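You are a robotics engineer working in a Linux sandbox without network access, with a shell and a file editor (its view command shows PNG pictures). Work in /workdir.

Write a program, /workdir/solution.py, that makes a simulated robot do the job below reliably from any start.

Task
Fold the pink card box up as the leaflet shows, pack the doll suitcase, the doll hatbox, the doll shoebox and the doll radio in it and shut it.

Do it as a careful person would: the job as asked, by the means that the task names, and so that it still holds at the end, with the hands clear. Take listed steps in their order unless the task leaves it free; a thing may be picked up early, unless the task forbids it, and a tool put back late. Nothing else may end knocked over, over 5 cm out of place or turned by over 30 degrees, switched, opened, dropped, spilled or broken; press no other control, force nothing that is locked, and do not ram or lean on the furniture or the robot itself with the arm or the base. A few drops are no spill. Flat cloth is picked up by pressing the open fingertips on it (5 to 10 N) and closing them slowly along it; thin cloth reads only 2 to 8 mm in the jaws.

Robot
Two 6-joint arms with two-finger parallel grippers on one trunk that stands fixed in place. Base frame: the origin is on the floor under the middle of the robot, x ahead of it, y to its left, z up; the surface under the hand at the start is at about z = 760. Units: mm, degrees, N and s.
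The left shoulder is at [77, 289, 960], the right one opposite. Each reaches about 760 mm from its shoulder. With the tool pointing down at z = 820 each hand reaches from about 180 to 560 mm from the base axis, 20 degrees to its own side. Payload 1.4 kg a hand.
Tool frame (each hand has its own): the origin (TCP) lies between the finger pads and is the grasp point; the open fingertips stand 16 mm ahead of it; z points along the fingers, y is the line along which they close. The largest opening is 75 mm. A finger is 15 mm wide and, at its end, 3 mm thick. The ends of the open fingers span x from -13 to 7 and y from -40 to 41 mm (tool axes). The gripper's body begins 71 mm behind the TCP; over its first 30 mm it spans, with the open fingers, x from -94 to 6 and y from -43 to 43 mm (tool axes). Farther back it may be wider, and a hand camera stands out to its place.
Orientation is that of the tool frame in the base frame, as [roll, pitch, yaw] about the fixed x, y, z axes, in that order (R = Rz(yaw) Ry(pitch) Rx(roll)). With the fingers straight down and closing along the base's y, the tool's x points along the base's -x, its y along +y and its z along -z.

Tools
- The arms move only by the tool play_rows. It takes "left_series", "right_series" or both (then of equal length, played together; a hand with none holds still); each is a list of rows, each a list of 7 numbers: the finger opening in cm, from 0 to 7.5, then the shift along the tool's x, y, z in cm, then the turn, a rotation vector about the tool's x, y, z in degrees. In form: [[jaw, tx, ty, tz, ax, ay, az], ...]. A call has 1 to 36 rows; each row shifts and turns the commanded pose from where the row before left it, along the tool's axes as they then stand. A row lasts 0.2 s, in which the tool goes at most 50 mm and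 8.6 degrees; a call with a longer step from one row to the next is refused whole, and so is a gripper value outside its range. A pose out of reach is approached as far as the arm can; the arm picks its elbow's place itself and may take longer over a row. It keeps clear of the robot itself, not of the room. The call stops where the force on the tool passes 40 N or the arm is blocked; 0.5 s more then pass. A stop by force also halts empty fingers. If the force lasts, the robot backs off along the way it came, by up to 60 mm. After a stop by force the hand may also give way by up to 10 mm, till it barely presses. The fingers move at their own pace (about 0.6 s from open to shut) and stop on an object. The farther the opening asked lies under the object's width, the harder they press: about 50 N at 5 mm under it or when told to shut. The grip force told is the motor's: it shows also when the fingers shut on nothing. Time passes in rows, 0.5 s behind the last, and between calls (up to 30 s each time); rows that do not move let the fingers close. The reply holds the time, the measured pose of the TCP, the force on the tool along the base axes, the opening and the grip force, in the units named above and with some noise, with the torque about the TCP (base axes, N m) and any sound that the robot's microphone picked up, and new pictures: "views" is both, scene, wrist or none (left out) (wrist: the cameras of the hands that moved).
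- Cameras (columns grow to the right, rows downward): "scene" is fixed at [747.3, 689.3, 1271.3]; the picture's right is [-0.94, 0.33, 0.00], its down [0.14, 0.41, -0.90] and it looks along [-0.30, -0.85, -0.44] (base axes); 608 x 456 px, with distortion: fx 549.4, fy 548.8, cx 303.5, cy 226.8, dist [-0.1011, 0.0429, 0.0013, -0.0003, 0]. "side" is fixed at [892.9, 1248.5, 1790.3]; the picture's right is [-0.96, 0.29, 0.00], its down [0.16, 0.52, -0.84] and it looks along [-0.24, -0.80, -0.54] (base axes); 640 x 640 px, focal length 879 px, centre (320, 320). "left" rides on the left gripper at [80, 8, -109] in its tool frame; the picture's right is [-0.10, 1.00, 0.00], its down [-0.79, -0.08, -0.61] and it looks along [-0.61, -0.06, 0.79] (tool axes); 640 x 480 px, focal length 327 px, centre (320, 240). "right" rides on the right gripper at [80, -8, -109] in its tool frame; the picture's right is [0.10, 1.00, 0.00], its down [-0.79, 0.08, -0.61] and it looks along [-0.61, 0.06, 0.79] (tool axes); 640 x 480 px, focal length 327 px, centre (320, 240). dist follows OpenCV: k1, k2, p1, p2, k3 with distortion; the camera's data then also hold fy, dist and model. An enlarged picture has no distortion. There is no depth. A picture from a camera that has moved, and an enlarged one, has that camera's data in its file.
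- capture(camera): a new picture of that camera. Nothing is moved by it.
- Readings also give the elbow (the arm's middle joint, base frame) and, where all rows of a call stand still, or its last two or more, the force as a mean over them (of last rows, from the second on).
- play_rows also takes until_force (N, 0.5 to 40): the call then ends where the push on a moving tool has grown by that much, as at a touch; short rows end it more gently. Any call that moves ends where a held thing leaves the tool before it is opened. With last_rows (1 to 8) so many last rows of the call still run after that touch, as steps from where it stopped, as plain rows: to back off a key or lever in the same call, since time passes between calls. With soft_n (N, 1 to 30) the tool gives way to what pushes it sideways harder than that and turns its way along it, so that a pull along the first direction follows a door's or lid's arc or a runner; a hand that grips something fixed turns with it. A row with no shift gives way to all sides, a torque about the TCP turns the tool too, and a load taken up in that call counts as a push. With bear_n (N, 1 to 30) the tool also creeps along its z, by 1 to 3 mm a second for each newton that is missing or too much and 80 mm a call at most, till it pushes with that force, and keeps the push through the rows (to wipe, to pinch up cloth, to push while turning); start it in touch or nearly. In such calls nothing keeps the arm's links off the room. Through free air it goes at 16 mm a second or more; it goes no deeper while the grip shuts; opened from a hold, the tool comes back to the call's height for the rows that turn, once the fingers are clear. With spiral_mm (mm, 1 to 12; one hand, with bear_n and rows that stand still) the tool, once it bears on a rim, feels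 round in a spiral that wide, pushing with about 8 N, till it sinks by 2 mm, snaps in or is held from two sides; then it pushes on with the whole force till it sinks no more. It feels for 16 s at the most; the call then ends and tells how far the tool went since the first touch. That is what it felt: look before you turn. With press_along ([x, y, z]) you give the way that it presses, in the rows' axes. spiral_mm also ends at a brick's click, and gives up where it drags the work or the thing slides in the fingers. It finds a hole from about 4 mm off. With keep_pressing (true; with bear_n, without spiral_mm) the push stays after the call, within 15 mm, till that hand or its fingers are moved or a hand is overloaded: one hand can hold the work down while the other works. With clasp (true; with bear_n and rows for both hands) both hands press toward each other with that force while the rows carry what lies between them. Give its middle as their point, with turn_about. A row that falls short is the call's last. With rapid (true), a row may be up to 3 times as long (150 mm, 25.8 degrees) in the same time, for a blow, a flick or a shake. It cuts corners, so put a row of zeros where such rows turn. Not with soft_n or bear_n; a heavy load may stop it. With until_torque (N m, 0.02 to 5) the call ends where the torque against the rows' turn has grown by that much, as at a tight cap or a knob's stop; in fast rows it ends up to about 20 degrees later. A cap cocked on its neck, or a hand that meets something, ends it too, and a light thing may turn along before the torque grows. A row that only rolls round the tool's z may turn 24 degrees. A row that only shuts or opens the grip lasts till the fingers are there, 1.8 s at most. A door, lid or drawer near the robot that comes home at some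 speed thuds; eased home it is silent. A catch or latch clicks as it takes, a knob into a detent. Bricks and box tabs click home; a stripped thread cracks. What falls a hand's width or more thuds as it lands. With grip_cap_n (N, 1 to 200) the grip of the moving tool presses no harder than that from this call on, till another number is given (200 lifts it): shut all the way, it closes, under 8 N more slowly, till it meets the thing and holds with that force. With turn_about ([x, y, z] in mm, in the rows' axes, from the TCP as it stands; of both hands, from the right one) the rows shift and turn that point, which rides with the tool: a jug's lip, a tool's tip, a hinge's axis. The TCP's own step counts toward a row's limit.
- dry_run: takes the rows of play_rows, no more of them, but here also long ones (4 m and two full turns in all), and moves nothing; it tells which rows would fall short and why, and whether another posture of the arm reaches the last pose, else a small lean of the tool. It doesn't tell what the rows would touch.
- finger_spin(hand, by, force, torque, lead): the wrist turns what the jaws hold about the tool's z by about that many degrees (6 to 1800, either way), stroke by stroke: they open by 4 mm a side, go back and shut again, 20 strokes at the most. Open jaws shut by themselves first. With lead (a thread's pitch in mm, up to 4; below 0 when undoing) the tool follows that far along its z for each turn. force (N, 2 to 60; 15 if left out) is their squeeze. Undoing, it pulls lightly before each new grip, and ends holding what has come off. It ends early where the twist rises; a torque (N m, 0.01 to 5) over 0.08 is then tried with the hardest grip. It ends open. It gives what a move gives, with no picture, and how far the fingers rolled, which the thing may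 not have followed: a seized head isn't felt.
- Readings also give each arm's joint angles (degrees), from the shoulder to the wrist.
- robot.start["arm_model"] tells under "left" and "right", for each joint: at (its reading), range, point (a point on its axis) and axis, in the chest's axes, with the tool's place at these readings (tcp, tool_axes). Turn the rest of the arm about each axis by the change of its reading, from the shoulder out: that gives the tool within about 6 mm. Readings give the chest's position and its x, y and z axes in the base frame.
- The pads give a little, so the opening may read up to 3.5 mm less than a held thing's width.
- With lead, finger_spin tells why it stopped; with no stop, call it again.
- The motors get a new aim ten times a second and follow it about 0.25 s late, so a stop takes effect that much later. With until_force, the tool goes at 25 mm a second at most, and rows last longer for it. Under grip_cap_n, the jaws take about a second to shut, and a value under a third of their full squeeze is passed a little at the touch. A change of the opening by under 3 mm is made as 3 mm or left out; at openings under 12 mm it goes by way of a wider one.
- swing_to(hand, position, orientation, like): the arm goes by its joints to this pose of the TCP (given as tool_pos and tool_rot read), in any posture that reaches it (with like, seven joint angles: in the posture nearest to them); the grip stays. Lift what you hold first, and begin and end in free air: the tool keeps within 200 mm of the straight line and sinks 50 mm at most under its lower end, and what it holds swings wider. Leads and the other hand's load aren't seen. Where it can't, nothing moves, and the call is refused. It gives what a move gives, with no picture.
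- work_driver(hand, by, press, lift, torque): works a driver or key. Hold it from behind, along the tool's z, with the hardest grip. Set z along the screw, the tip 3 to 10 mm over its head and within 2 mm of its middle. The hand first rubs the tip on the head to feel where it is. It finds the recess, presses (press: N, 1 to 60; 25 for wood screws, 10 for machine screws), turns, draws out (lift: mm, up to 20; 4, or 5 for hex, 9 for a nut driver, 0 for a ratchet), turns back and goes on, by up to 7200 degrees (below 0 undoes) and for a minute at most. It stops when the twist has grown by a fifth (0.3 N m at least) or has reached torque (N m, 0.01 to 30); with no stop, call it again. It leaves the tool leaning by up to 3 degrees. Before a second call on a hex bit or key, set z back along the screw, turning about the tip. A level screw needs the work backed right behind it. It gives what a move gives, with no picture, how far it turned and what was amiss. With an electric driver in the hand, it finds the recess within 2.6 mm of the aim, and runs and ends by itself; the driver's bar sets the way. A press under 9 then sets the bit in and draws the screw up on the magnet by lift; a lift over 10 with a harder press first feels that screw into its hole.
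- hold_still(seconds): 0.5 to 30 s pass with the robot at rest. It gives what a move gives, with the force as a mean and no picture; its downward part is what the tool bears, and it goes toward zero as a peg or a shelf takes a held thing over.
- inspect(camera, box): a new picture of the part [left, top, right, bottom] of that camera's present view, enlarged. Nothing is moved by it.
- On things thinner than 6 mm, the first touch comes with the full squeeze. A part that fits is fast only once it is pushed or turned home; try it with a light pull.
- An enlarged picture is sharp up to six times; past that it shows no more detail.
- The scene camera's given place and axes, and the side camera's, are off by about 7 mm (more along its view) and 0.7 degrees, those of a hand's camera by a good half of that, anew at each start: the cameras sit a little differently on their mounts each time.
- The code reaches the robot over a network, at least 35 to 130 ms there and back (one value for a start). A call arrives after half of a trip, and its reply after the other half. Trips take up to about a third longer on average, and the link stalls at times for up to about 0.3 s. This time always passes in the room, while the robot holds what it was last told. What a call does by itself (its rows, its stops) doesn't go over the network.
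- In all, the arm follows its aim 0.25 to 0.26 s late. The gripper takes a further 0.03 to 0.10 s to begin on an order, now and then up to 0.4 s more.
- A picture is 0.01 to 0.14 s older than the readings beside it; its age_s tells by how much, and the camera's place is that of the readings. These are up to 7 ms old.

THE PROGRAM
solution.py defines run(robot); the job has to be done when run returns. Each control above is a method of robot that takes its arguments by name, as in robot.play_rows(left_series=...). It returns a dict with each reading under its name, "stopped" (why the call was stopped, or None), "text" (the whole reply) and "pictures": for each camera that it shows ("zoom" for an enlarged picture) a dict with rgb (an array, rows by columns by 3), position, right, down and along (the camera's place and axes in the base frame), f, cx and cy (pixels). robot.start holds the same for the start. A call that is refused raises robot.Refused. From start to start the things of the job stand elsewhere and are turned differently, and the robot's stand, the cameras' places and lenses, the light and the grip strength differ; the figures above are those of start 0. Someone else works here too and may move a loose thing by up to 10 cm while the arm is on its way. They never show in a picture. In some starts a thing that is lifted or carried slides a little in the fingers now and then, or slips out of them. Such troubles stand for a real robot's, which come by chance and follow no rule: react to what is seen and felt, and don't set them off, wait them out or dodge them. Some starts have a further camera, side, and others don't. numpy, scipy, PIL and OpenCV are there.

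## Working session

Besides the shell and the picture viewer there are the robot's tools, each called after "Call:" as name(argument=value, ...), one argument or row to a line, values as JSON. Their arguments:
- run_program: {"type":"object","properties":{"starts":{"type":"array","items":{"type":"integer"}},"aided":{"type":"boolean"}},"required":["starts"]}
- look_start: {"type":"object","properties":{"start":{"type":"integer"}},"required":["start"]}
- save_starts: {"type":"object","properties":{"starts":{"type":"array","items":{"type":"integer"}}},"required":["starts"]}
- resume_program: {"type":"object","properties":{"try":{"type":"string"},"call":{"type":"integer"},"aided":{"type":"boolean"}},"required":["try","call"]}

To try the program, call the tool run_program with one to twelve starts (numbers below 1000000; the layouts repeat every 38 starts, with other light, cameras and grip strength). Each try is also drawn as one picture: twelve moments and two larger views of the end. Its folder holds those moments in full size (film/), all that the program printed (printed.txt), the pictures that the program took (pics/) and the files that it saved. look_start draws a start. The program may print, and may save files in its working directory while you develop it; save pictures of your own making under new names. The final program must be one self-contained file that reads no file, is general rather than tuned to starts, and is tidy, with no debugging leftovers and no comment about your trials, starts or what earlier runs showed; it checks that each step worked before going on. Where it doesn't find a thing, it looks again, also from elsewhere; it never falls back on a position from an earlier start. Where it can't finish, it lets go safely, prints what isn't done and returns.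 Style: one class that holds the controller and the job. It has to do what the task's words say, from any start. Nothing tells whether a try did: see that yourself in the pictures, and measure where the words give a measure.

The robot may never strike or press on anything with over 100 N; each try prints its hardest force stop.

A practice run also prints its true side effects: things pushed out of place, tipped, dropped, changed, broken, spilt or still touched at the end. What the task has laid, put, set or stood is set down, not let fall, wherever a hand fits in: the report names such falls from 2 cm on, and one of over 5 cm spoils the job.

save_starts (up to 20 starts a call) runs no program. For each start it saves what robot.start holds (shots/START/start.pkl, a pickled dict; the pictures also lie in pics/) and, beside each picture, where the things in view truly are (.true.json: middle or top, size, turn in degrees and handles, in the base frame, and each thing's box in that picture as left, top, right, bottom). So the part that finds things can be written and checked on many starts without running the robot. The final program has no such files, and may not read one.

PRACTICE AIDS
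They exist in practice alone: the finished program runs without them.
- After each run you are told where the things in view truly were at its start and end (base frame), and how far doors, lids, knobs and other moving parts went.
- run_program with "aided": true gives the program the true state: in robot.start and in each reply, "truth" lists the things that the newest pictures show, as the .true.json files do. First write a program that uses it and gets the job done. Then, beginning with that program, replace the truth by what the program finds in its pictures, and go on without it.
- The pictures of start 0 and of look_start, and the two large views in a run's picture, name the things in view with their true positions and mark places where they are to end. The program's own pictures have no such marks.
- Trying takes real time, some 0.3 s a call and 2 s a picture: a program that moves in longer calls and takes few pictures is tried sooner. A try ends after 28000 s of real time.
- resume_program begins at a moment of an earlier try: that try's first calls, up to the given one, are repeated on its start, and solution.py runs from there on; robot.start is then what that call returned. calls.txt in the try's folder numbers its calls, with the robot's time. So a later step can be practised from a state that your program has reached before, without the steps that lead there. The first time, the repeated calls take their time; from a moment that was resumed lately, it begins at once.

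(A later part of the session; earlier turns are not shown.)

```bash
cd /workdir; grep -n "def " src/c_job.py | cut -c1-130; grep -n "def " src/a_geom.py | cut -c1-110
```

```text
4:    def options(self, hand, move, count):
36:    def pins(self, region):
46:    def holds(self, move):
56:    def card_clear(self, poses, move):
62:    def choose(self, moves, busy=None):
66:        def helps(hand, k):
71:        def sequels(hand, k):
98:    def side_by_side(self, hand, move, q, held_q, merit, least):
113:    def arrange(self, moves, busy=None):
133:    def confirm(self, *names):
140:    def bring(self, ends, margin=10):
159:    def pin(self, hold, press):
171:    def unpin(self):
179:    def upright(self, across, lean, pitch=35, count=1500):
188:    def edge_stroke(self, name, top, press=0, back=30):
209:    def lift_edge(self, hand, move):
224:    def squash(self, hand, move):
236:    def fold_flat(self, moves, _):
257:    def lead(self, hand, places, forces, tip, jaws=None, offset=0, along_force=False):
272:    def grip(self, name, shapes, slant=55, opening=36, pivot=False, count=2500, **more):
287:    def take(self, hand, move, force=200):
291:    def let_go(self, hand, opening=36, way=45):
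296:    def ajar_moves(self, name, tries):
311:    def tip(self, hand, move):
318:    def set_ajar(self, moves, _):
324:    def touching(self, name, spots, shapes, axes, side=0):
338:    def ear_move(self, name):
362:    def fold_ear(self, moves, _):
371:    def steer(self, hand, move, keys):
382:    def roll_move(self):
418:    def roll_front(self, moves, _):
431:    def seat_tabs(self, hand, seat):
454:    def tab_move(self):
462:    def prods(self, direction, least, best, count=4000):
472:    def back_moves(self, top=88):
477:    def break_back(self, moves, _):
486:    def on_panel(self, name, y, gap=0., **creases):
491:    def lid_move(self):
509:    def tuck_move(self):
524:    def shut_lid(self, moves, _):
527:        def on_lid(lid):
530:        def pressing(lid, force):
563:    def item_frame(self, name):
568:    def put(self, name, foot, yaw):
572:    def packed(self, name):
577:    def picks(self, name, steepest, count=4000):
595:    def lays(self, name, steepest, feet, yaws, merit, count=1500, **more):
609:    def fetch_moves(self, name, count=3000):
620:    def pack_moves(self, name, count=6000):
634:    def spot(self, name, hand):
641:    def seek(self, name):
649:    def carry(self, moves, _):
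654:        def pick():
659:        def holding():
662:        def set_down(places, axes):
706:    def wall_grips(self, shapes):
710:    def within_reach(self, poses, moves, count=90):
734:    def chances(self, poses, moves):
736:        def chance(*moves, count=90):
739:        def with_help(move):
748:    def tilt(self):
752:    def ways(self):
777:    def make_room(self, groups):
805:    def steps_in_reach(self, groups):
816:    def can(self, step):
823:    def way_back(cost, node):
831:    def shift_box(self, pose):
838:    def slide(self, poses):
844:            def grips(count):
868:    def steps(self):
870:        def task(name, done, moves, action, needs=None, **after):
873:        def fold(name, least, rest, moves, action, title='', **more):
874:            def done():
881:        def ajar(name):
884:        def pack(name):
898:    def advance(self, groups):
914:    def withdraw(self):
926:    def work(self):
928:        def to_do():
22:def turn(vector):
28:def about(axis, angle):
34:def turn_of(matrix):
38:def apply(matrix, vector):
42:def unit(vector):
46:def sin(angle):
50:def cos(angle):
54:def atan2(y, x):
58:def acos(value):
62:def varied(move, **changes):
66:def variant(move, number):
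87:def arm_foot(hand):
91:def chain(hand, q):
107:def forward(hand, q):
111:def inverse(hand, place, axes):
130:def jacobian(hand, q, point):
136:def shift_by(hand, q, change):
141:def joint_room(q):
145:def finger_points(side, opening):
152:def finger_tip(side, opening):
157:def hand_balls(opening):
173:def link_balls(points, directions, side):
182:def foremost(axes, direction, depth=99.):
200:def box_panels():
202:    def mirror(outline):
205:    def both(half):
253:def carriers(name):
261:def panel_frames(angles):
271:def edge_samples(step=4):
291:def outside(name, flat):
299:def card_samples(step=18):
312:def card_points(frames):
317:def tilted(frames, angle):
323:def panel_gap(frames, name, points):
331:def card_between(frames, eye, points, own, upto=.995):
352:def item_outline(name):
360:def item_points(name, pose):
374:def cells(points):
379:def inside(mask):
384:def distance_field(heights):
395:def in_room(poses, points):
403:def project(picture, points):
414:def told_camera(picture):
419:def white_of(image):
426:def card_colour(image):
432:def tinted(image, hue, card):
438:def disc(radius):
442:def grown(mask, *radii):
450:def lookup(view, image, points):
457:def silhouette(view, points, parts, shrink=1):
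467:def weighed(view, votes, place, shrink):
475:def cover(views, points, parts):
479:def matches(views, masks):
486:def climb(score, start, steps, halvings):
499:def sample(image, pixels):
504:def edge_pixels(picture, axes, eye, frames, rows, free):
507:    def pixel(places):
529:def card_edges(image, slack):
541:def support(views, poses, angles, panels):
556:def fingertip(grey, guess, reach=30):
```

```bash
cd /workdir; sed -n 400,576p src/a_geom.py; sed -n 680,822p src/b_core.py
```

```text
# ---------------------------------------------------------------- pictures

def project(picture, points):
    """Pixels of points given in the camera's axes."""
    x, y = (points[..., i] / np.maximum(points[..., 2], 1) for i in (0, 1))
    if picture.get('dist') is not None:
        k1, k2, p1, p2, k3 = picture['dist']
        r2 = np.minimum(x * x + y * y, 1.5)
        gain = 1 + k1 * r2 + k2 * r2 ** 2 + k3 * r2 ** 3
        x, y = x * gain + 2 * p1 * x * y + p2 * (r2 + 2 * x * x), y * gain + p1 * (r2 + 2 * y * y) + 2 * p2 * x * y
    return np.stack([picture['f'] * x + picture['cx'], picture.get('fy', picture['f']) * y + picture['cy']], -1)


def told_camera(picture):
    u, _, v = np.linalg.svd(np.array([picture['right'], picture['down'], picture['along']], float).T)
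    return u @ v, np.array(picture['position'], float)


def white_of(image):
    """The colour that grey things have in a picture."""
    light = image.max(2)
    greys = image[(np.ptp(image, axis=2) < .2 * light) & (light > 80) & (light < 250)]
    return np.median(greys / greys.mean(1, keepdims=True), 0) if len(greys) > 500 else np.ones(3, np.float32)


def card_colour(image):
    """Which pixels have the colour of the card."""
    green, blue = (image[..., i] / np.maximum(image[..., 0], 1) for i in (1, 2))
    return (green > .45) & (green < .86) & (blue - green > -.03) & (blue - green < .15) & (image[..., 0] > 22)


def tinted(image, hue, card):
    """Which pixels have about this hue. Where the card shows, a red has to be stronger than its pink."""
    hues, strength, light = np.moveaxis(cv2.cvtColor(image, cv2.COLOR_RGB2HSV), -1, 0)
    return (abs((hues - hue + 180) % 360 - 180) < 17) & (strength > np.where(card * (hue < 20), .55, .2)) & (light > 35)


def disc(radius):
    return cv2.getStructuringElement(cv2.MORPH_ELLIPSE, (2 * radius + 1, 2 * radius + 1))


def grown(mask, *radii):
    """A mask or an image, widened by each of these radii in turn (below zero: narrowed)."""
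    mask = np.float32(mask)
    for radius in radii:
        mask = (cv2.dilate if radius > 0 else cv2.erode)(mask, disc(abs(radius)))
    return mask


def lookup(view, image, points):
    """An image of a view's size, sampled where a grid of points of the base frame shows. Zero out of sight."""
    seen = (points - view.eye) @ view.axes
    pixels = np.where(seen[..., 2:] > 40, project(view.picture, seen), -9)
    return sample(cv2.copyMakeBorder(np.float32(image), 1, 1, 1, 1, cv2.BORDER_CONSTANT), pixels + 1)


def silhouette(view, points, parts, shrink=1):
    """The pixels that some convex solids cover. Parts tells the solid that each point belongs to."""
    seen = (points - view.eye) @ view.axes
    pixels = np.int32(np.clip((project(view.picture, seen) + .5) / shrink - .5, -2000, 2000) * 16)
    mask = np.zeros(np.array(view.free.shape) // shrink, np.uint8)
    for part in np.unique(parts[seen[:, 2] > 15]):
        cv2.fillConvexPoly(mask, cv2.convexHull(pixels[(parts == part) & (seen[:, 2] > 15)]), 1, shift=4)
    return mask > 0


def weighed(view, votes, place, shrink):
    """A view in which each pixel's vote weighs as much as its area at a place."""
    size = np.array(view.free.shape[::-1]) // shrink
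    weights = np.float32(votes * view.free)[:size[1] * shrink, :size[0] * shrink]
    area = (shrink * np.linalg.norm(view.eye - place) / view.picture['f']) ** 2
    return varied(view, shrink=shrink, weights=area * cv2.resize(weights, size.tolist(), interpolation=cv2.INTER_AREA))


def cover(views, points, parts):
    return sum(view.weights[silhouette(view, points, parts, view.shrink)].sum() for view in views)


def matches(views, masks):
    """For each cell of the ground, the share of the views that show it in their masks, a little above the table."""
    seen, matching = np.moveaxis(sum(lookup(view, np.dstack([view.free, view.free & mask]), GROUND + 10 * Z)
                                     for view, mask in zip(views, masks)), -1, 0)
    return matching / (seen + .5)


def climb(score, start, steps, halvings):
    """The best score near a start, and where it is found."""
    value, place, steps = score(start), start, np.diag(steps)
    for _ in range(halvings + 1):
        old = None
        while old != value:
            old = value
            for step in (*steps, *-steps):
                value, place = max((value, place), (score(place + step), place + step), key=lambda pair: pair[0])
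        steps = steps / 2
    return value, place


def sample(image, pixels):
    pixels = pixels.astype(np.float32)
    return cv2.remap(image, pixels[..., 0], pixels[..., 1], cv2.INTER_LINEAR, borderMode=cv2.BORDER_REPLICATE)


def edge_pixels(picture, axes, eye, frames, rows, free):
    """Where rows of the card's cut edges show in a picture: their points in the flat blank, their pixels, the ways
    along and out of the card there, and whether they can be seen. Camera (box frame) and frames may be stacks."""
    def pixel(places):
        return project(picture, (places - eye[..., None, :]) @ axes)

    k = rows[:, 0].astype(int)
    turns, flat = frames[0][..., k, :, :], np.c_[rows[:, 1:3], 0 * k + 1.5]
    middles, normals, outward = apply(turns, flat) + frames[1][..., k, :], turns[..., 2], apply(turns[..., :2], rows[:, 3:5])
    facing = (normals * unit(eye[..., None, :] - middles)).sum(-1)
    lift = 1.5 * np.sign(facing)[..., None]
    points = middles + lift * normals
    at = pixel(points)
    along = unit(pixel(points + np.cross(normals, outward)) - at)
    across = along[..., ::-1] * [1, -1]
    across *= np.sign((across * (pixel(points + outward) - at)).sum(-1, keepdims=True))
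    cut = ((pixel(middles - lift * normals) - at) * across).sum(-1)
    seen = (abs(facing) > .2) & (((points - eye[..., None, :]) @ axes)[..., 2] > 30)
    seen &= (at > 3).all(-1) & (at < np.array(free.shape[::-1]) - 4).all(-1)
    seen[seen] = free[at[seen, 1].astype(int), at[seen, 0].astype(int)]
    seen &= ~card_between(frames, eye, points - 2 * outward, k) & ~card_between(frames, eye, points, k)
    seen &= (cut > 1.5) | (k == 0) | ~card_between(frames, eye, points + 2.5 * outward, k, 9)
    return flat + lift * Z, at, along, across, seen


def card_edges(image, slack):
    """For twelve directions, how clearly the card's colour ends in that direction within some pixels of each pixel."""
    pink = cv2.GaussianBlur(np.clip((image[..., 0] - image[..., 1]) / (image[..., 0] + 8), 0, .5), (0, 0), BLUR)
    slopes = np.stack([cv2.Sobel(pink, -1, *order) for order in ((1, 0), (0, 1))], -1)
    slopes *= (grown(card_colour(image), -1, 4) / np.maximum(grown(pink, 3), .15))[..., None]
    falls = [-slopes @ np.float32([cos(a), sin(a)]) - .7 * abs(slopes @ np.float32([-sin(a), cos(a)])) for a in range(0, 360, 30)]
    return np.array([cv2.GaussianBlur(grown(np.clip(GAIN * (fall - FLOOR), 0, 1), slack), (0, 0), .6 * slack) for fall in falls])


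BLUR, FLOOR, GAIN, BASE, VETO, STRONG, WEAK, HSL, FSL = .8, .2, 3, .4, .5, 7, 2, 3, 1.6


def support(views, poses, angles, panels):
    """For each pose and shape of the box, how well views bear out some of its panels: by their cut edges, less the
    edges and faces that should show and don't. Also how many points of the edges should show."""
    frames, boxes, origins = panel_frames(angles), about(Z, -poses[:, 2]), poses * [1, 1, 0] + TABLE * Z
    rows, faces = EDGES[panels[EDGES[:, 0].astype(int)]], card_points(frames)[:, panels[CARD[:, 0].astype(int)]]
    total, count = 0, 0
    for view in views:
        _, at, _, across, seen = edge_pixels(view.picture, boxes @ view.axes, apply(boxes, view.eye - origins), frames, rows, view.free)
        column, row = np.moveaxis(np.where(seen[..., None], at + .5, 0).astype(int), -1, 0)
        way = np.round(atan2(across[..., 1], across[..., 0]) / 30).astype(int) % 12
        total += (seen * (view.edges[way, row, column] - BASE)).sum(1) - VETO * lookup(view, view.bare, faces @ boxes + origins[:, None]).sum(1)
        count += seen.sum(1)
    return total, count


def fingertip(grey, guess, reach=30):
    """The pixel of a dark finger's apex near a guess, or None."""
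    zoom, (x0, y0) = 4, (guess - reach).astype(int)
    grey = grey[y0:y0 + int(2.4 * reach), x0:x0 + 2 * reach].astype(np.float32)
    grey = cv2.GaussianBlur(cv2.resize(grey, None, fx=zoom, fy=zoom, interpolation=cv2.INTER_CUBIC), (0, 0), 2)
    level = (np.percentile(grey, 2) + np.percentile(grey, 60)) / 2
    for _ in range(2):
        dark = cv2.morphologyEx((grey < level).astype(np.uint8), cv2.MORPH_OPEN, np.ones((9, 9), np.uint8))
        _, labels, stats, _ = cv2.connectedComponentsWithStats(dark)
        rooted = [k for k in np.unique(labels[-1]) if k]
        if not rooted:
            return None
        rows, columns = np.nonzero(labels == max(rooted, key=lambda k: stats[k, 4]))
        top = rows.min()
        if not 3 * zoom <= top < len(grey) - 6 * zoom:
            return None
        middle = columns[rows < top + 3 * zoom].mean()
        j = int(middle)
        level = (grey[top + 3 * zoom:top + 5 * zoom, j].mean()
                 + np.median(grey[max(0, top - 5 * zoom):top - 2 * zoom, max(0, j - 8):j + 8])) / 2
    return np.array([x0 + (middle + .5) / zoom - .5, y0 + top / zoom - .5])
            self.bring({hand: (PARK, 75)})

    def card_shown(self, picture):
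        marks = self.edge_marks(picture, self.x, 10, self.arm_mask(picture, self.x))
        return len(marks['sought']) if marks else 0

    def close_up(self, name):
        """An enlarged picture of the box from a fixed camera."""
        picture = self.fixed[name]
        axes, eye = self.camera(picture, self.x)
        pixels, size = project(picture, (card_points(self.shape()) - eye) @ axes), np.array(picture['rgb'].shape[1::-1])
        half = np.minimum(max((np.ptp(pixels, axis=0) / 2 + 35) / [4, 3]) * np.array([4, 3]), size / 2)
        middle = np.clip((pixels.min(0) + pixels.max(0)) / 2, half, size - half)
        return self.shoot(name, [*middle - half, *middle + half])

    def edge_view(self, picture):
        """A view with the card's edges, and the pixels that show neither card nor an item."""
        view = self.view(picture)
        distance = np.percentile(np.linalg.norm(card_points(self.shape()) - self.camera(picture, self.x)[1], axis=1), 15)
        slack, card = round((HSL if picture['name'] in SIDE else FSL) * picture['f'] / distance), card_colour(view.image)
        for name, pose in self.items.items():
            view.free &= card | (grown(silhouette(view, item_points(name, pose), np.zeros(48)), 3) == 0)
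        return varied(weighed(view, 2 * card - 1, self.box_frame()[1], 4), edges=card_edges(view.image, slack), slack=slack,
                      bare=view.free * (1 - grown(card, 3 * slack, -2 * slack)))

    def locate(self, views, panels):
        """Takes the pose near the old one at which the views bear out some panels best, and tells how well they do."""
        angles = self.angles()
        poses = np.array([self.x[BOX], climb(lambda pose: self.card_cover(views, pose, angles), self.x[BOX], [16, 16, 8], 3)[1]])
        for spread in (4, 2):
            poses = np.r_[poses, poses.repeat(6 * spread, 0) + self.random.normal(size=(12 * spread, 3)) * [spread, spread, spread / 3]]
            scores, counts = support(views, poses, np.tile(angles, (len(poses), 1)), panels)
            best = (scores + (8 + .03 * counts[0]) * (np.arange(len(poses)) == 0)).argmax()
            poses = poses[[0, scores.argmax()]]
        if best:
            self.shift_box(poses[1])
            self.doubt(BOX, [4, 4, 1.5])
        return scores[best] / (counts[best] + 20)

    def scan(self, views, names, inertia):
        """Takes the angles of some creases that the views bear out best, if that is by more than the inertia.
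        Tells by how much they beat quite different ones."""
        creases, unexplained = [NUMBER[name] for name in names], []
        panels, (least, most), old = CARRIED[:, creases].any(1), SWINGS[creases].T, self.angles()
        for view in views:
            _, at, _, _, seen = edge_pixels(view.picture, *self.camera(view.picture, self.x), self.shape(), EDGES, view.free)
            taken, at = np.zeros(view.free.shape), at[seen & ~panels[EDGES[:, 0].astype(int)]].astype(int)
            taken[at[:, 1], at[:, 0]] = 1
            unexplained.append(varied(view, free=view.free & (grown(taken, view.slack + 2) == 0)))
        tried, scores = np.zeros((0, len(NAMES))), np.zeros(0)
        for spread in (0, 7, 3) if len(names) > 1 else (0,):
            if spread:
                angles = tried[np.argsort(-scores)[:20]].repeat(15, 0)
                angles[:, creases] = np.clip(angles[:, creases] + self.random.normal(0, spread, (300, len(names))), least, most)
            else:
                shares = np.array(list(product(np.linspace(0, 1, (60, 24, 10)[len(names) - 1]), repeat=len(names))))
                angles = np.tile(old, (len(shares) + 1, 1))
                angles[1:, creases] = least + shares * (most - least)
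            tried = np.r_[tried, angles]
            scores = np.r_[scores, support(unexplained, np.tile(self.x[BOX], (len(angles), 1)), angles, panels)[0]]
        best = (scores + inertia * np.exp(-((tried - old) ** 2).sum(1) / 12 ** 2) + (np.arange(len(tried)) == 0)).argmax()
        if best:
            self.forget(CREASES[creases], 4)
        self.x[CREASES] = tried[best]
        return scores[best] - scores[abs(tried - tried[best]).max(1) > 20].max()

    def update(self, pictures, names, others):
        """Fits the box's pose and the named creases to pictures, and other creases that clearly differ. Tells how
        well the pictures bear out the whole, and which of the named creases they leave in doubt."""
        views, creases = [self.edge_view(picture) for picture in pictures], [NUMBER[name] for name in names]
        self.doubt(BOX, [1, 1, .4])
        self.doubt(CREASES[[NUMBER[name] for name in others]], 1)
        self.forget(CREASES[creases], 4)
        self.locate(views, ~CARRIED[:, creases].any(1))
        if len(names) > 1:
            self.scan(views, names, WEAK)
        margins = self.margins = {name: self.scan(views, [name], WEAK if {*names} & {*carriers(name)} else STRONG) for name in NAMES if name in (*names, *others)}
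        quality = self.quality = self.locate(views, CARRIED[:, 0] | True)
        for picture in pictures:
            self.study(picture)
        return quality, [name for name, k in zip(names, CREASES[creases]) if margins[name] < 5 or self.P[k, k] > 2 ** 2]

    def snapshots(self):
        """Pictures from the fixed cameras, and from the hands that press on nothing."""
        return [self.close_up(name) for name in self.fixed] + [self.shoot(hand) for hand in SIDE if np.linalg.norm(self.force[hand]) < 3]

    def vantage(self, names, pictures):
        """A picture from a new place, where a free hand sees best how some creases stand."""
        panels = CARRIED[:, [NUMBER[name] for name in names]].any(1)
        rows, best = EDGES[panels[EDGES[:, 0].astype(int)]], (0,)
        points = card_points(self.shape())[panels[CARD[:, 0].astype(int)]]
        points = points[::len(points) // 8 + 1]
        for picture in {picture['name']: picture for picture in pictures if picture['name'] in SIDE}.values():
            hand, other = picture['name'], OTHER[picture['name']]
            q, axes, eyes = self.lookouts(hand, points.mean(0) + [-200, -200, 90], points.mean(0) + [200, 200, 220], 30)
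            centres, radii = self.arm_balls(other, self.reading(other), self.opening(other))
            rays = unit(points - eyes[:, None])[:, :, None]
            hidden = (np.linalg.norm(np.cross(centres[radii > 0] - eyes[:, None, None], rays), axis=-1) < radii[radii > 0] + 10).any(-1)
            merit = (self.in_sight(axes, eyes, points) & ~hidden).mean(1) ** 2 * np.exp(-np.linalg.norm(q - self.reading(hand), axis=1) / 200)
            for old in pictures:
                merit *= 1 - np.exp(-((eyes - self.camera(old, self.x)[1]) ** 2).sum(1) / 80 ** 2)
            keep = np.argsort(-merit)[:100]
            keep = keep[self.clearance(hand, q[keep], self.jaw[hand]) > 25]
            (_, at, _, across, seen), (_, moved, *_) = (
                edge_pixels(picture, axes[keep], eyes[keep], self.shape(**{name: self.angle(name) + step for name in names}), rows,
                            np.ones(picture['rgb'].shape[:2], bool)) for step in (0, 1))
            merit = merit[keep] * (seen * np.minimum(abs(((moved - at) * across).sum(-1)), 1.2)).sum(1)
            if merit.max(initial=0) > best[0]:
                best = merit.max(), hand, q[keep[merit.argmax()]]
        if not best[0]:
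            self.unpin()
            return self.survey(1)
        self.bring({best[1]: (best[2], self.jaw[best[1]])})
        return [self.shoot(best[1])]

    def glance(self, *others, **expected):
        """Brings the box's pose and some creases up to date, with the hands where they are."""
        self.x[CREASES] = self.angles(**expected)
        if self.update(self.snapshots(), list(expected), others)[0] < .25:
            raise Moved("the box doesn't look as it should")

    def look(self, **expected):
        """Brings the estimate up to date, after a step that should have left some creases at these angles. Where
        the pictures leave a doubt, more are taken from elsewhere."""
        self.x[CREASES] = self.angles(**expected)
        fast = ('front', 'top', 'inner', 'earL', 'earR', 'sideL', 'sideR') * (self.clicks > 1)
        fast += ('rearL', 'rearR', 'wingL', 'wingR', 'flap') * any(map(self.packed, self.items))
        names, others = [name for name in expected if name not in fast], [name for name in NAMES[1:] if name not in fast]
        pictures, before = self.snapshots(), self.supposing()
        for count in range(4):
            self.x, self.P, self.items = before.x.copy(), before.P.copy(), dict(before.items)
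            if count == 3 and quality < .25:
                self.shift_box(self.find_box(pictures)[0][0])
                self.forget(BOX, [6, 6, 2])
            quality, doubtful = self.update(pictures, names, others)
            if quality > .25 and (not doubtful or count > 1):
                return
            if quality > .25:
                pictures += self.vantage(doubtful, pictures)
            elif count < 3:
                self.unpin()
                pictures += self.survey(1 + count)
        raise Trouble("the box isn't to be made out")
```

```bash
cd /workdir; sed -n 128,178p src/c_job.py; sed -n 470,705p src/c_job.py; sed -n 866,958p src/c_job.py
```

```text
            self.confirm(*[move.name] if hasattr(move, 'name') else [])
        if hold:
            self.pin(hold, move.press)
        return hand, move

    def confirm(self, *names):
        """Makes sure that the box and these of its creases are still as they were when a move was planned."""
        pose, angles = self.x[BOX], self.angles()
        self.glance(*names)
        if (abs(self.x[BOX] - pose) > [9, 9, 4]).any() or abs(self.angles() - angles).max() > 12:
            raise Moved('the box has moved')

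    def bring(self, ends, margin=10):
        """Takes the hands to their joint readings and openings, one after the other, parking one if it is in the way."""
        orders = [[(hand, *ends[hand]) for hand in order] for order in permutations(ends)]
        parked = {hand: (hand, PARK, self.jaw[hand]) for hand in ends}
        orders += [[parked[order[-1][0]], *order] for order in orders] + \
                  [[parked[step[0]] for step in order] + order for order in orders if len(order) > 1]
        for tries, order in product((0, 60, 400), orders):
            state, ways = {hand: (self.reading(hand), self.opening(hand)) for hand in SIDE}, []
            for hand, end, jaw in order:
                ways.append(self.way_between(hand, state[hand][0], end, max(jaw, state[hand][1]), margin, state[OTHER[hand]], tries))
                state[hand] = end, jaw
                if ways[-1] is None:
                    break
            else:
                for (hand, _, jaw), way in zip(order, ways):
                    self.travel(hand, way, jaw)
                return
        raise Trouble('the arms find no free way')

    def pin(self, hold, press):
        """Presses the box on the table with a force."""
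        hand, place, tip = hold.hand, hold.places[1], hold.tip
        if not self.hold:
            place = place + self.lead(hand, [place + 9 * Z], [0 * Z], tip) * [1, 1, .5]
            self.follow(hand, [place - Z] * 3, forces=[-2 * Z, press * Z * .6, press], tip=tip, step=6)
        if np.linalg.norm(self.force[hand] - press) > 1:
            self.follow(hand, self.tool(hand, self.goal[hand])[0], forces=press, tip=tip)
        self.hold, hold.press = hold, press
        if self.point(hand, tip)[2] < hold.spot[2] - 14 + .7 * press[2]:
            raise Trouble('the fingers slipped off the wall')

    def unpin(self):
        hold, self.hold = self.hold, None
        if hold:
            place = self.tool(hold.hand, self.goal[hold.hand])[0]
            self.follow(hold.hand, [place, place + 33 * Z], tip=hold.tip, step=9)

    # ------------------------------------------------------------ folding

        return axes[good], tips[good], lean[good], -.08 * abs(lean[good] - best) - .06 * acos(-axes[good, 2, 2])

    def back_moves(self, top=88):
        """Moves that lift the lid by a wing."""
        shapes = [self.shape(back=a, lid=6) for a in np.linspace(self.angle('back'), top, 7)[1:]]
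        return [self.grip(name, shapes, 50, pivot=True, region=MIDDLE, press=-16 * Z) for name in ('wingL', 'wingR')]

    def break_back(self, moves, _):
        """Lifts the lid and lets it come back, so that it stays ajar."""
        hand, move = self.arrange(moves)
        self.take(hand, move, 12)
        self.follow(hand, move.places[2:], move.axes[2:], forces=[1.7 * turns[NUMBER['lid']][:, 2] for turns, _ in move.shapes[2:]], step=7)
        self.follow(hand, move.places[-2:3:-1], move.axes[-2:3:-1], step=8)
        self.let_go(hand)
        self.look(back=28, lid=2)

    def on_panel(self, name, y, gap=0., **creases):
        """A point over the middle of a panel's outer face, after changes of the creases."""
        turns, shifts = self.shape(**creases)
        return turns[NUMBER[name]] @ [0, y, -gap] + shifts[NUMBER[name]]

    def lid_move(self):
        """A move in which the shut fingertips go under the lid's end and lead it over."""
        axes, tips, lean, merit = self.prods(-Y, 5, 25, 9000)
        backs, rest = np.linspace(self.angle('back'), 88, 5), self.angle('lid')
        back, lid, inward = np.array([(backs[0], rest, 22)] * 3 + [(a, max(rest, 10), 24) for a in backs[1:]] +
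                                     [(90, 27, 32), (90, 40, 45), (90, 52, 58), (90, 62, 70), (90, 90, 70)], float).T
        total = back + lid
        along, normal = np.c_[0 * back, cos(total), sin(total)], np.c_[0 * back, -sin(total), cos(total)]
        corner = 71.5 * Y + 1.5 * Z + 48 * np.c_[0 * back, cos(back), sin(back)] + 135.5 * along - 3.5 * normal
        corner[:2] += [(16 + 40 * max(cos(total[0] + self.angle('flap')), 0)) * Y + 15 * Z, 14 * Y]
        slope = np.minimum(lean[:, None], 90 - total)
        shift = self.random.uniform(-25, 25, len(axes))
        places = corner - inward[:, None] * np.stack([0 * slope, sin(slope), cos(slope)], -1) + (np.outer(shift, X) - apply(axes, tips))[:, None]
        forces = (normal + np.outer(np.clip(total - 110, 0, 15) / -30, [1, 1, 1]) * along) * (TORQUE / (135 - inward))[:, None]
        return SimpleNamespace(places=places, axes=axes[:, None], tip=tips, jaws=0 * back, merit=merit - .04 * abs(shift),
                               shapes=[self.shape(back=a, lid=b) for a, b in zip(back, lid)], touch=('lid', 'flap'), skip=(),
                               region=RIM, press=3 * Y - 16 * Z, forces=forces, release=11, sequel=self.tuck_move())

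    def tuck_move(self):
        """A move in which the upright fingers' face carries the flap's edge over the front wall."""
        axes, tips, lean, merit = (part[:2500] for part in self.prods(Y, 3, 10, 20000))
        rest = self.angle('flap')
        lid, flap = np.array([(62, rest)] * 3 + [(62, (2 * rest + 100) / 3), (63, (rest + 200) / 3), (65, 101)]).T
        shapes = [self.shape(back=89, lid=a, flap=b) for a, b in zip(lid, flap)]
        edges = np.array([self.on_panel('flap', 293.5, back=89, lid=a, flap=b) for a, b in zip(lid, flap)])
        edges[:2] += [-26 * Y + 15 * Z, -12 * Y]
        shift = self.random.uniform(-30, 30, len(axes))
        places = edges + (np.outer(shift, X) + 12 * (np.outer(np.tan(np.radians(lean)), Y) - Z) - apply(axes, tips))[:, None]
        turns = np.array([turns[NUMBER['flap']] for turns, _ in shapes])
        forces = .8 * TORQUE / 40 * ((flap - rest) / (104 - rest))[:, None] * turns[:, :, 2] - 1.5 * turns[:, :, 1]
        return SimpleNamespace(places=places, axes=axes[:, None], tip=tips, jaws=0 * lid, shapes=shapes, forces=forces, lids=lid,
                               merit=merit - .04 * abs(shift) - .5 * np.maximum(lean - 16, 0), touch=('top', 'inner'), skip=('flap',))

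    def shut_lid(self, moves, _):
        """One hand brings the lid over and presses on it. The other, which held the box until then, bends the
        flap in, so that it goes down behind the front wall. There it springs against the wall and holds the lid."""
        def on_lid(lid):
            return move.places[-2] + self.on_panel('lid', 185, back=90, lid=lid) - self.on_panel('lid', 185, back=90, lid=62)

        def pressing(lid, force):
            """The force on the lid that holds it against its crease and against a force on the flap's edge."""
            normal = self.shape(back=90, lid=lid)[0][NUMBER['lid']][:, 2]
            push = normal * (.9 * TORQUE + 110 * force[2] + 15 * force[1]) / 65
            return push - max(force[1] + push[1], 0) * Y

        hand, move = self.arrange(moves)
        self.follow(hand, move.places[1], move.axes[1], tip=move.tip, step=8)
        self.follow(hand, move.places[2:-1], forces=move.forces[2:-1], tip=move.tip, step=6)
        self.glance(back=90, lid=60)
        if self.angle('lid') < 48 or (move.places[-2] - self.tool(hand)[0]) @ unit(move.forces[-2]) > 20:
            self.follow(hand, move.places[-4::-1], tip=move.tip, step=6)
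            raise Trouble("the lid doesn't go between the walls")
        hold, self.hold = self.hold, None
        self.follow(hold.hand, hold.places[1] + [0 * Z, 8 * Z - 4 * Y, 25 * Z - 50 * Y], tip=hold.tip, step=7)
        other, tuck = self.arrange([self.tuck_move()], busy=hand)
        self.glance()
        self.follow(other, tuck.places[1], tip=tuck.tip, step=6)
        offset = 0
        for place, force, lid in list(zip(tuck.places, tuck.forces, tuck.lids))[2:]:
            self.follow(other, place + offset, forces=force, tip=tuck.tip)
            self.follow(hand, on_lid(lid), forces=pressing(lid, force), tip=move.tip)
            offset = self.lead(other, [place], [force], tuck.tip, offset=offset)
        force = force + 1.5 * Z
        self.follow(other, place + offset - 2 * Z, forces=force, tip=tuck.tip)
        lower = self.lead(hand, [on_lid(72), on_lid(80)], [pressing(72, force), pressing(80, force)], move.tip, along_force=True)
        self.follow(other, [self.stay(other) + 8 * Z - 6 * Y, place + 30 * Z - 30 * Y], tip=tuck.tip, step=6)
        self.lead(hand, [on_lid(91)], [pressing(91, 2 * Z)], move.tip, offset=lower / 2, along_force=True)
        self.follow(hand, [self.stay(hand), on_lid(90) + 50 * Z], tip=move.tip, step=6)
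        self.look(back=90, lid=90, flap=90)

    # ------------------------------------------------------------ packing

    def item_frame(self, name):
        """An item's axes and the middle of its foot, in the box frame."""
        (axes, origin), pose = self.box_frame(), self.items[name]
        return about(Z, pose[2] - self.x[2]), (np.r_[pose[:2], TABLE + pose[3]] - origin) @ axes

    def put(self, name, foot, yaw):
        """Takes it that an item stands at a pose of the box frame."""
        self.items[name] = np.r_[in_room(self.x[None, BOX], foot[None])[0, 0, :2], yaw + self.x[2], foot[2]]

    def packed(self, name):
        axes, foot = self.item_frame(name)
        points = (item_outline(name) @ axes.T + foot)[:, :2]
        return abs(np.clip(points, *STOWAGE) - points).max() < 5

    def picks(self, name, steepest, count=4000):
        """Moves in which a hand takes an item from where it lies. Their grips are tool poses in the item's frame, once
        the fingers have turned it square."""
        (axes, foot), size, moves = self.item_frame(name), ITEMS[name][0], []
        for yaw, width, length in ((0, size[1], size[0]), (90, size[0], size[1])):
            yaws = self.random.uniform(0, 360, count) if name == 'hatbox' else yaw + self.random.choice([0., 180.], count)
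            pitches = self.random.uniform(-steepest, steepest, count)
            rolls, skews = (self.random.uniform(-most, most, count) * self.random.random(count) for most in (11, max(steepest - 45, 0)))
            tools = about(Z, yaws) @ about(Y, pitches) @ about(X, rolls) @ DOWN
            heights = 3.5 + abs(sin(rolls)) * (width / 2 + 12) - apply(tools, foremost(tools, -Z))[:, 2]
            grips, turns = apply(tools, [1, 0, -9]) * [1, 1, 0] + np.outer(heights, Z), axes @ about(Z, skews)
            places = apply(turns[:, None], np.stack([grips + 35 * (Z - tools[..., 2]), grips], 1)) + foot
            moves.append(SimpleNamespace(
                places=places, axes=(turns @ tools)[:, None].repeat(2, 1), jaws=[min(width + 30, 75)] * 2, shapes=[self.shape()] * 2,
                merit=-.08 * abs(pitches) - .2 * abs(rolls) - .15 * abs(skews) - max(width - 50, 0) / 3, touch=(), skip=(name, 'low things'),
                grip=grips, tool=tools, skew=skews, width=width))
        return moves

    def lays(self, name, steepest, feet, yaws, merit, count=1500, **more):
        """Moves that set an item down at one of some poses of the box frame, in a grip that can take it up."""
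        moves = []
        for pick, hand in product(self.picks(name, steepest), SIDE):
            numbers, _, merits = self.options(hand, pick, 60)
            if len(numbers) and len(feet):
                which, pose = self.random.integers(len(numbers), size=count), self.random.integers(len(feet), size=count)
                grips, tools, turns = pick.grip[numbers[which]], pick.tool[numbers[which]], about(Z, yaws[pose])
                places = (apply(turns, grips) + feet[pose])[:, None] + [68 * Z, 0 * Z]
                moves.append(varied(pick, places=places, axes=(turns @ tools)[:, None], jaws=[pick.width + 12] * 2, hands=[hand],
                                    merit=merits[which] + merit[pose], grip=grips, tool=tools, skew=pick.skew[numbers[which]],
                                    foot=feet[pose], yaw=yaws[pose], wide=pick.jaws[0], item=name, **more))
        return moves

    def fetch_moves(self, name, count=3000):
        """Moves that bring an item from afar to a bare place on the table, where it can be taken from above."""
        axes, origin = self.box_frame()
        bare = (self.table > 35) & (self.room_gaps(GROUND + 25 * Z) > 12)
        places, far = GROUND[bare], AFAR[bare]
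        feet = (places - origin) @ axes
        room = np.linalg.norm(feet[:, None, :2] - card_points(self.shape())[::4, :2], axis=2).min(1)
        keep = self.random.choice(np.nonzero(room > 60)[0], count)
        merit = .1 * np.minimum(room, 90) - .04 * np.maximum(far - 520, 0) + .1 * np.minimum(self.table[cells(places[:, :2])], 60)
        return self.lays(name, 78, feet[keep], self.random.uniform(0, 360, count), merit[keep], anywhere=True)

    def pack_moves(self, name, count=6000):
        """Moves that set an item down in a free corner of the box or, failing that, on one that is packed."""
        packed = [other for other in self.items if other != name and self.packed(other)]
        feet = np.c_[self.random.uniform(*STOWAGE + [[15], [-15]], (count, 2)), np.full(count, 3.5)]
        for k, other in enumerate(packed):
            feet[k:60:len(packed)] = self.item_frame(other)[1] + (ITEMS[other][0][2] + 1) * Z
        yaws = 90 * self.random.integers(4, size=count) + self.random.normal(0, 12 if name != 'hatbox' else 45, count)
        points, stacked = item_outline(name) @ about(Z, -yaws) + feet[:, None], feet[:, 2] > 10
        walls = np.minimum(points[..., :2] - STOWAGE[0], STOWAGE[1] - points[..., :2]).min(1)
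        others = np.min([self.item_gap(other, in_room(self.x[None, BOX], points)[0]).min(1) for other in self.items if other != name], 0)
        good = (walls.min(1) > 0) & (others > np.where(stacked, 0, 5)) & (feet[:, 2] < 28)
        merit = .3 * np.minimum(others, 14) - (.4 - .1 * len(packed)) * abs(walls - 5).sum(1) - 14 * stacked
        return self.lays(name, 45, feet[good], yaws[good], merit[good], touch=packed) or self.fetch_moves(name)

    def spot(self, name, hand):
        """Looks for an item near where it should be, and then everywhere."""
        views = [self.view(self.shoot(hand))]
        if not any(self.fit_item(name, views, self.items[name], reach) for reach in (45, 130)):
            self.seek(name)
            raise Moved(f'the {name} was not in its place')

    def seek(self, name):
        pictures = []
        for count in (2, 4, 6):
            pictures += self.survey(count)
            if self.find_items([name], pictures):
                return
        raise GivenUp(f"the {name} isn't to be seen")

    def carry(self, moves, _):
        """Takes an item up and sets it down elsewhere."""
        hand, move, q, _ = self.choose(moves)
        name, pose = move.item, self.items[move.item]

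        def pick():
            axes, foot = self.item_frame(name)
            axes = axes @ about(Z, move.skew)
            return np.array([move.grip + 35 * (Z - move.tool[:, 2]), move.grip]) @ axes.T + foot, axes @ move.tool

        def holding():
            return abs(self.opening(hand) - move.width) < 9

        def set_down(places, axes):
            self.follow(hand, places, axes, step=6)
            self.clamp(hand, move.jaws[1])
            self.follow(hand, places[0], step=8)

        self.unpin()
        places, axes = pick()
        self.bring({hand: (self.joints(hand, places[0], axes)[0], move.wide), OTHER[hand]: (PARK, 75)})
        for _ in range(2):
            self.spot(name, hand)
            if (abs(self.items[name] - pose)[:3] > [20, 20, 15]).any():
                raise Moved(f'the {name} has moved')
            places, axes = pick()
            self.follow(hand, places[0], axes, step=6)
        offset = self.lead(hand, [.35 * places[0] + .65 * places[1]], [0 * Z], TIP)
        self.lead(hand, places[1:], [0 * Z], TIP, offset=offset)
        if self.tool(hand)[0][2] < places[1, 2] + 6:
            self.clamp(hand, 0, 14)
        if not holding():
            self.clamp(hand, min(self.opening(hand) + 8, 75))
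            self.follow(hand, places[0], step=8)
            self.spot(name, hand)
            raise Trouble(f'the fingers missed the {name}')
        try:
            self.follow(hand, [places[1] + 20 * Z, places[0]], step=7)
            self.bring({hand: (q[0], 0)}, margin=20)
            self.confirm()
            set_down(move.places, move.axes)
        except Trouble:
            if holding():
                places, axes = pick()
                self.bring({hand: (self.joints(hand, places[0], axes)[0], 0)}, margin=20)
                set_down(places, axes)
            else:
                self.fallen.add(name)
                self.withdraw()
                self.seek(name)
            raise
        self.fallen.discard(name)
        self.put(name, move.foot, move.yaw)
        self.spot(name, hand)

    # ------------------------------------------------------------ making room

    # ------------------------------------------------------------ the job

    def steps(self):
        """The job, in groups of steps. The steps of a group may be taken in any order, unless one needs another."""
        def task(name, done, moves, action, needs=None, **after):
            return SimpleNamespace(name=name, done=done, moves=moves, action=action, needs=needs, after=after, tries=0, passed=False)

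        def fold(name, least, rest, moves, action, title='', **more):
            def done():
                step.passed = self.angle(name) >= (.75 * least if step.passed else least)
                return step.passed

            step = task(name + title, done, lambda job: moves(job, step.tries), action, name + ' ajar' if not title else None, **{name: rest}, **more)
            return step

        def ajar(name):
            return fold(name, 4.5, 10, lambda job, tries: job.ajar_moves(name, tries), self.set_ajar, ' ajar')

        def pack(name):
            return task(name, lambda: self.packed(name) and name not in self.fallen, lambda job: job.pack_moves(name), self.carry)

        sides = [fold(name, 76, 90, lambda job, _, name=name: [job.edge_stroke(name, 176, 32)], self.fold_flat) for name in ('sideL', 'sideR')]
        ears = [fold(name, 78, 90, lambda job, _, name=name: [job.ear_move(name)], self.fold_ear) for name in ('rearL', 'rearR', 'earL', 'earR')]
        roll = task('front wall', lambda: self.clicks > 1 and self.angle('front') > 75, lambda job: [job.tab_move() if job.angle('front') > 80 else job.roll_move()],
                    self.roll_front, 'front ajar', front=90, top=81, inner=99)
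        wings = [fold(name, 86, 95, lambda job, _, name=name: [job.edge_stroke(name, 176, 15, 8)], self.fold_flat) for name in ('wingL', 'wingR')]
        flap = fold('flap', 42, 55, lambda job, tries: [job.edge_stroke('flap', 108 + 8 * tries)], self.fold_flat)
        back = fold('back', 14, 28, lambda job, _: job.back_moves(), self.break_back, lid=2)
        lid = fold('lid', 84, 90, lambda job, _: [job.lid_move()], self.shut_lid, back=90)
        return [sides + [ajar('sideL'), ajar('sideR')], ears, [ajar('front'), roll],
                wings + [flap, ajar('wingL'), ajar('wingR'), ajar('flap')], [back], [pack(name) for name in ITEMS], [lid]]

    def advance(self, groups):
        """Takes a step of the first group, or moves the box so that one can be taken."""
        for step in 3 * sorted(groups[0], key=lambda step: step.tries):
            if step.tries == 5:
                raise GivenUp(f'the {step.name} did not come right')
            with suppress(OutOfReach):
                self.trace('STEP', step.name)
                self.unsure = list(step.after)
                step.action(step.moves(self), step.tries)
                step.tries += 1
                if step.done():
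                    self.failed = {hand: [] for hand in SIDE}
                return
        self.unsure = []
        self.make_room(groups)

    def withdraw(self):
        """Lets go and lifts the hands off the work."""
        hold, self.hold = self.hold, None
        for hand in sorted(SIDE, key=lambda hand: bool(hold) and hand == hold.hand):
            if self.tool(hand)[0][2] < 90 or self.clearance(hand, self.reading(hand), self.opening(hand), skip=('arm',)) < 3:
                with suppress(Stopped):
                    self.follow(hand, self.stay(hand))
                    place, axes = self.tool(hand)
                    if self.opening(hand) > 2:
                        self.clamp(hand, min(self.opening(hand) + 18, 75))
                    self.follow(hand, [place + 12 * (Z - axes[:, 2]), place + 60 * Z - 25 * axes[:, 2]], step=7)

    def work(self):
        """Takes the steps until all are done. One that has come undone is taken again."""
        def to_do():
            left = [[step for step in group if not step.done()] for group in groups]
            names = [step.name for group in left for step in group]
            return [part for group in left for later in (False, True) if (part := [step for step in group if (step.needs in names) == later])]

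        groups, troubles, upset = [], 0, False
        try:
            self.look_around()
            groups = self.steps()
            for _ in range(90):
                try:
                    if upset:
                        self.withdraw()
                        self.look(**{name: self.angle(name) for name in self.unsure})
                        upset = False
                    if not to_do():
                        break
                    self.advance(to_do())
                except Trouble as trouble:
                    print(trouble)
                    troubles, upset = troubles + (.3 if isinstance(trouble, Moved) else 1), True
                    if troubles > 10:
                        raise GivenUp('too much goes wrong') from trouble
        except (GivenUp, Trouble) as trouble:
            print(trouble)
            self.withdraw()
        with suppress(Trouble):
            self.unpin()
            self.bring({hand: (PARK, 75) for hand in SIDE})
        left = [step.name for group in to_do() for step in group] if groups else ['everything']
        print('not done: ' + ', '.join(left) if left else 'the box is folded, packed and shut')
```

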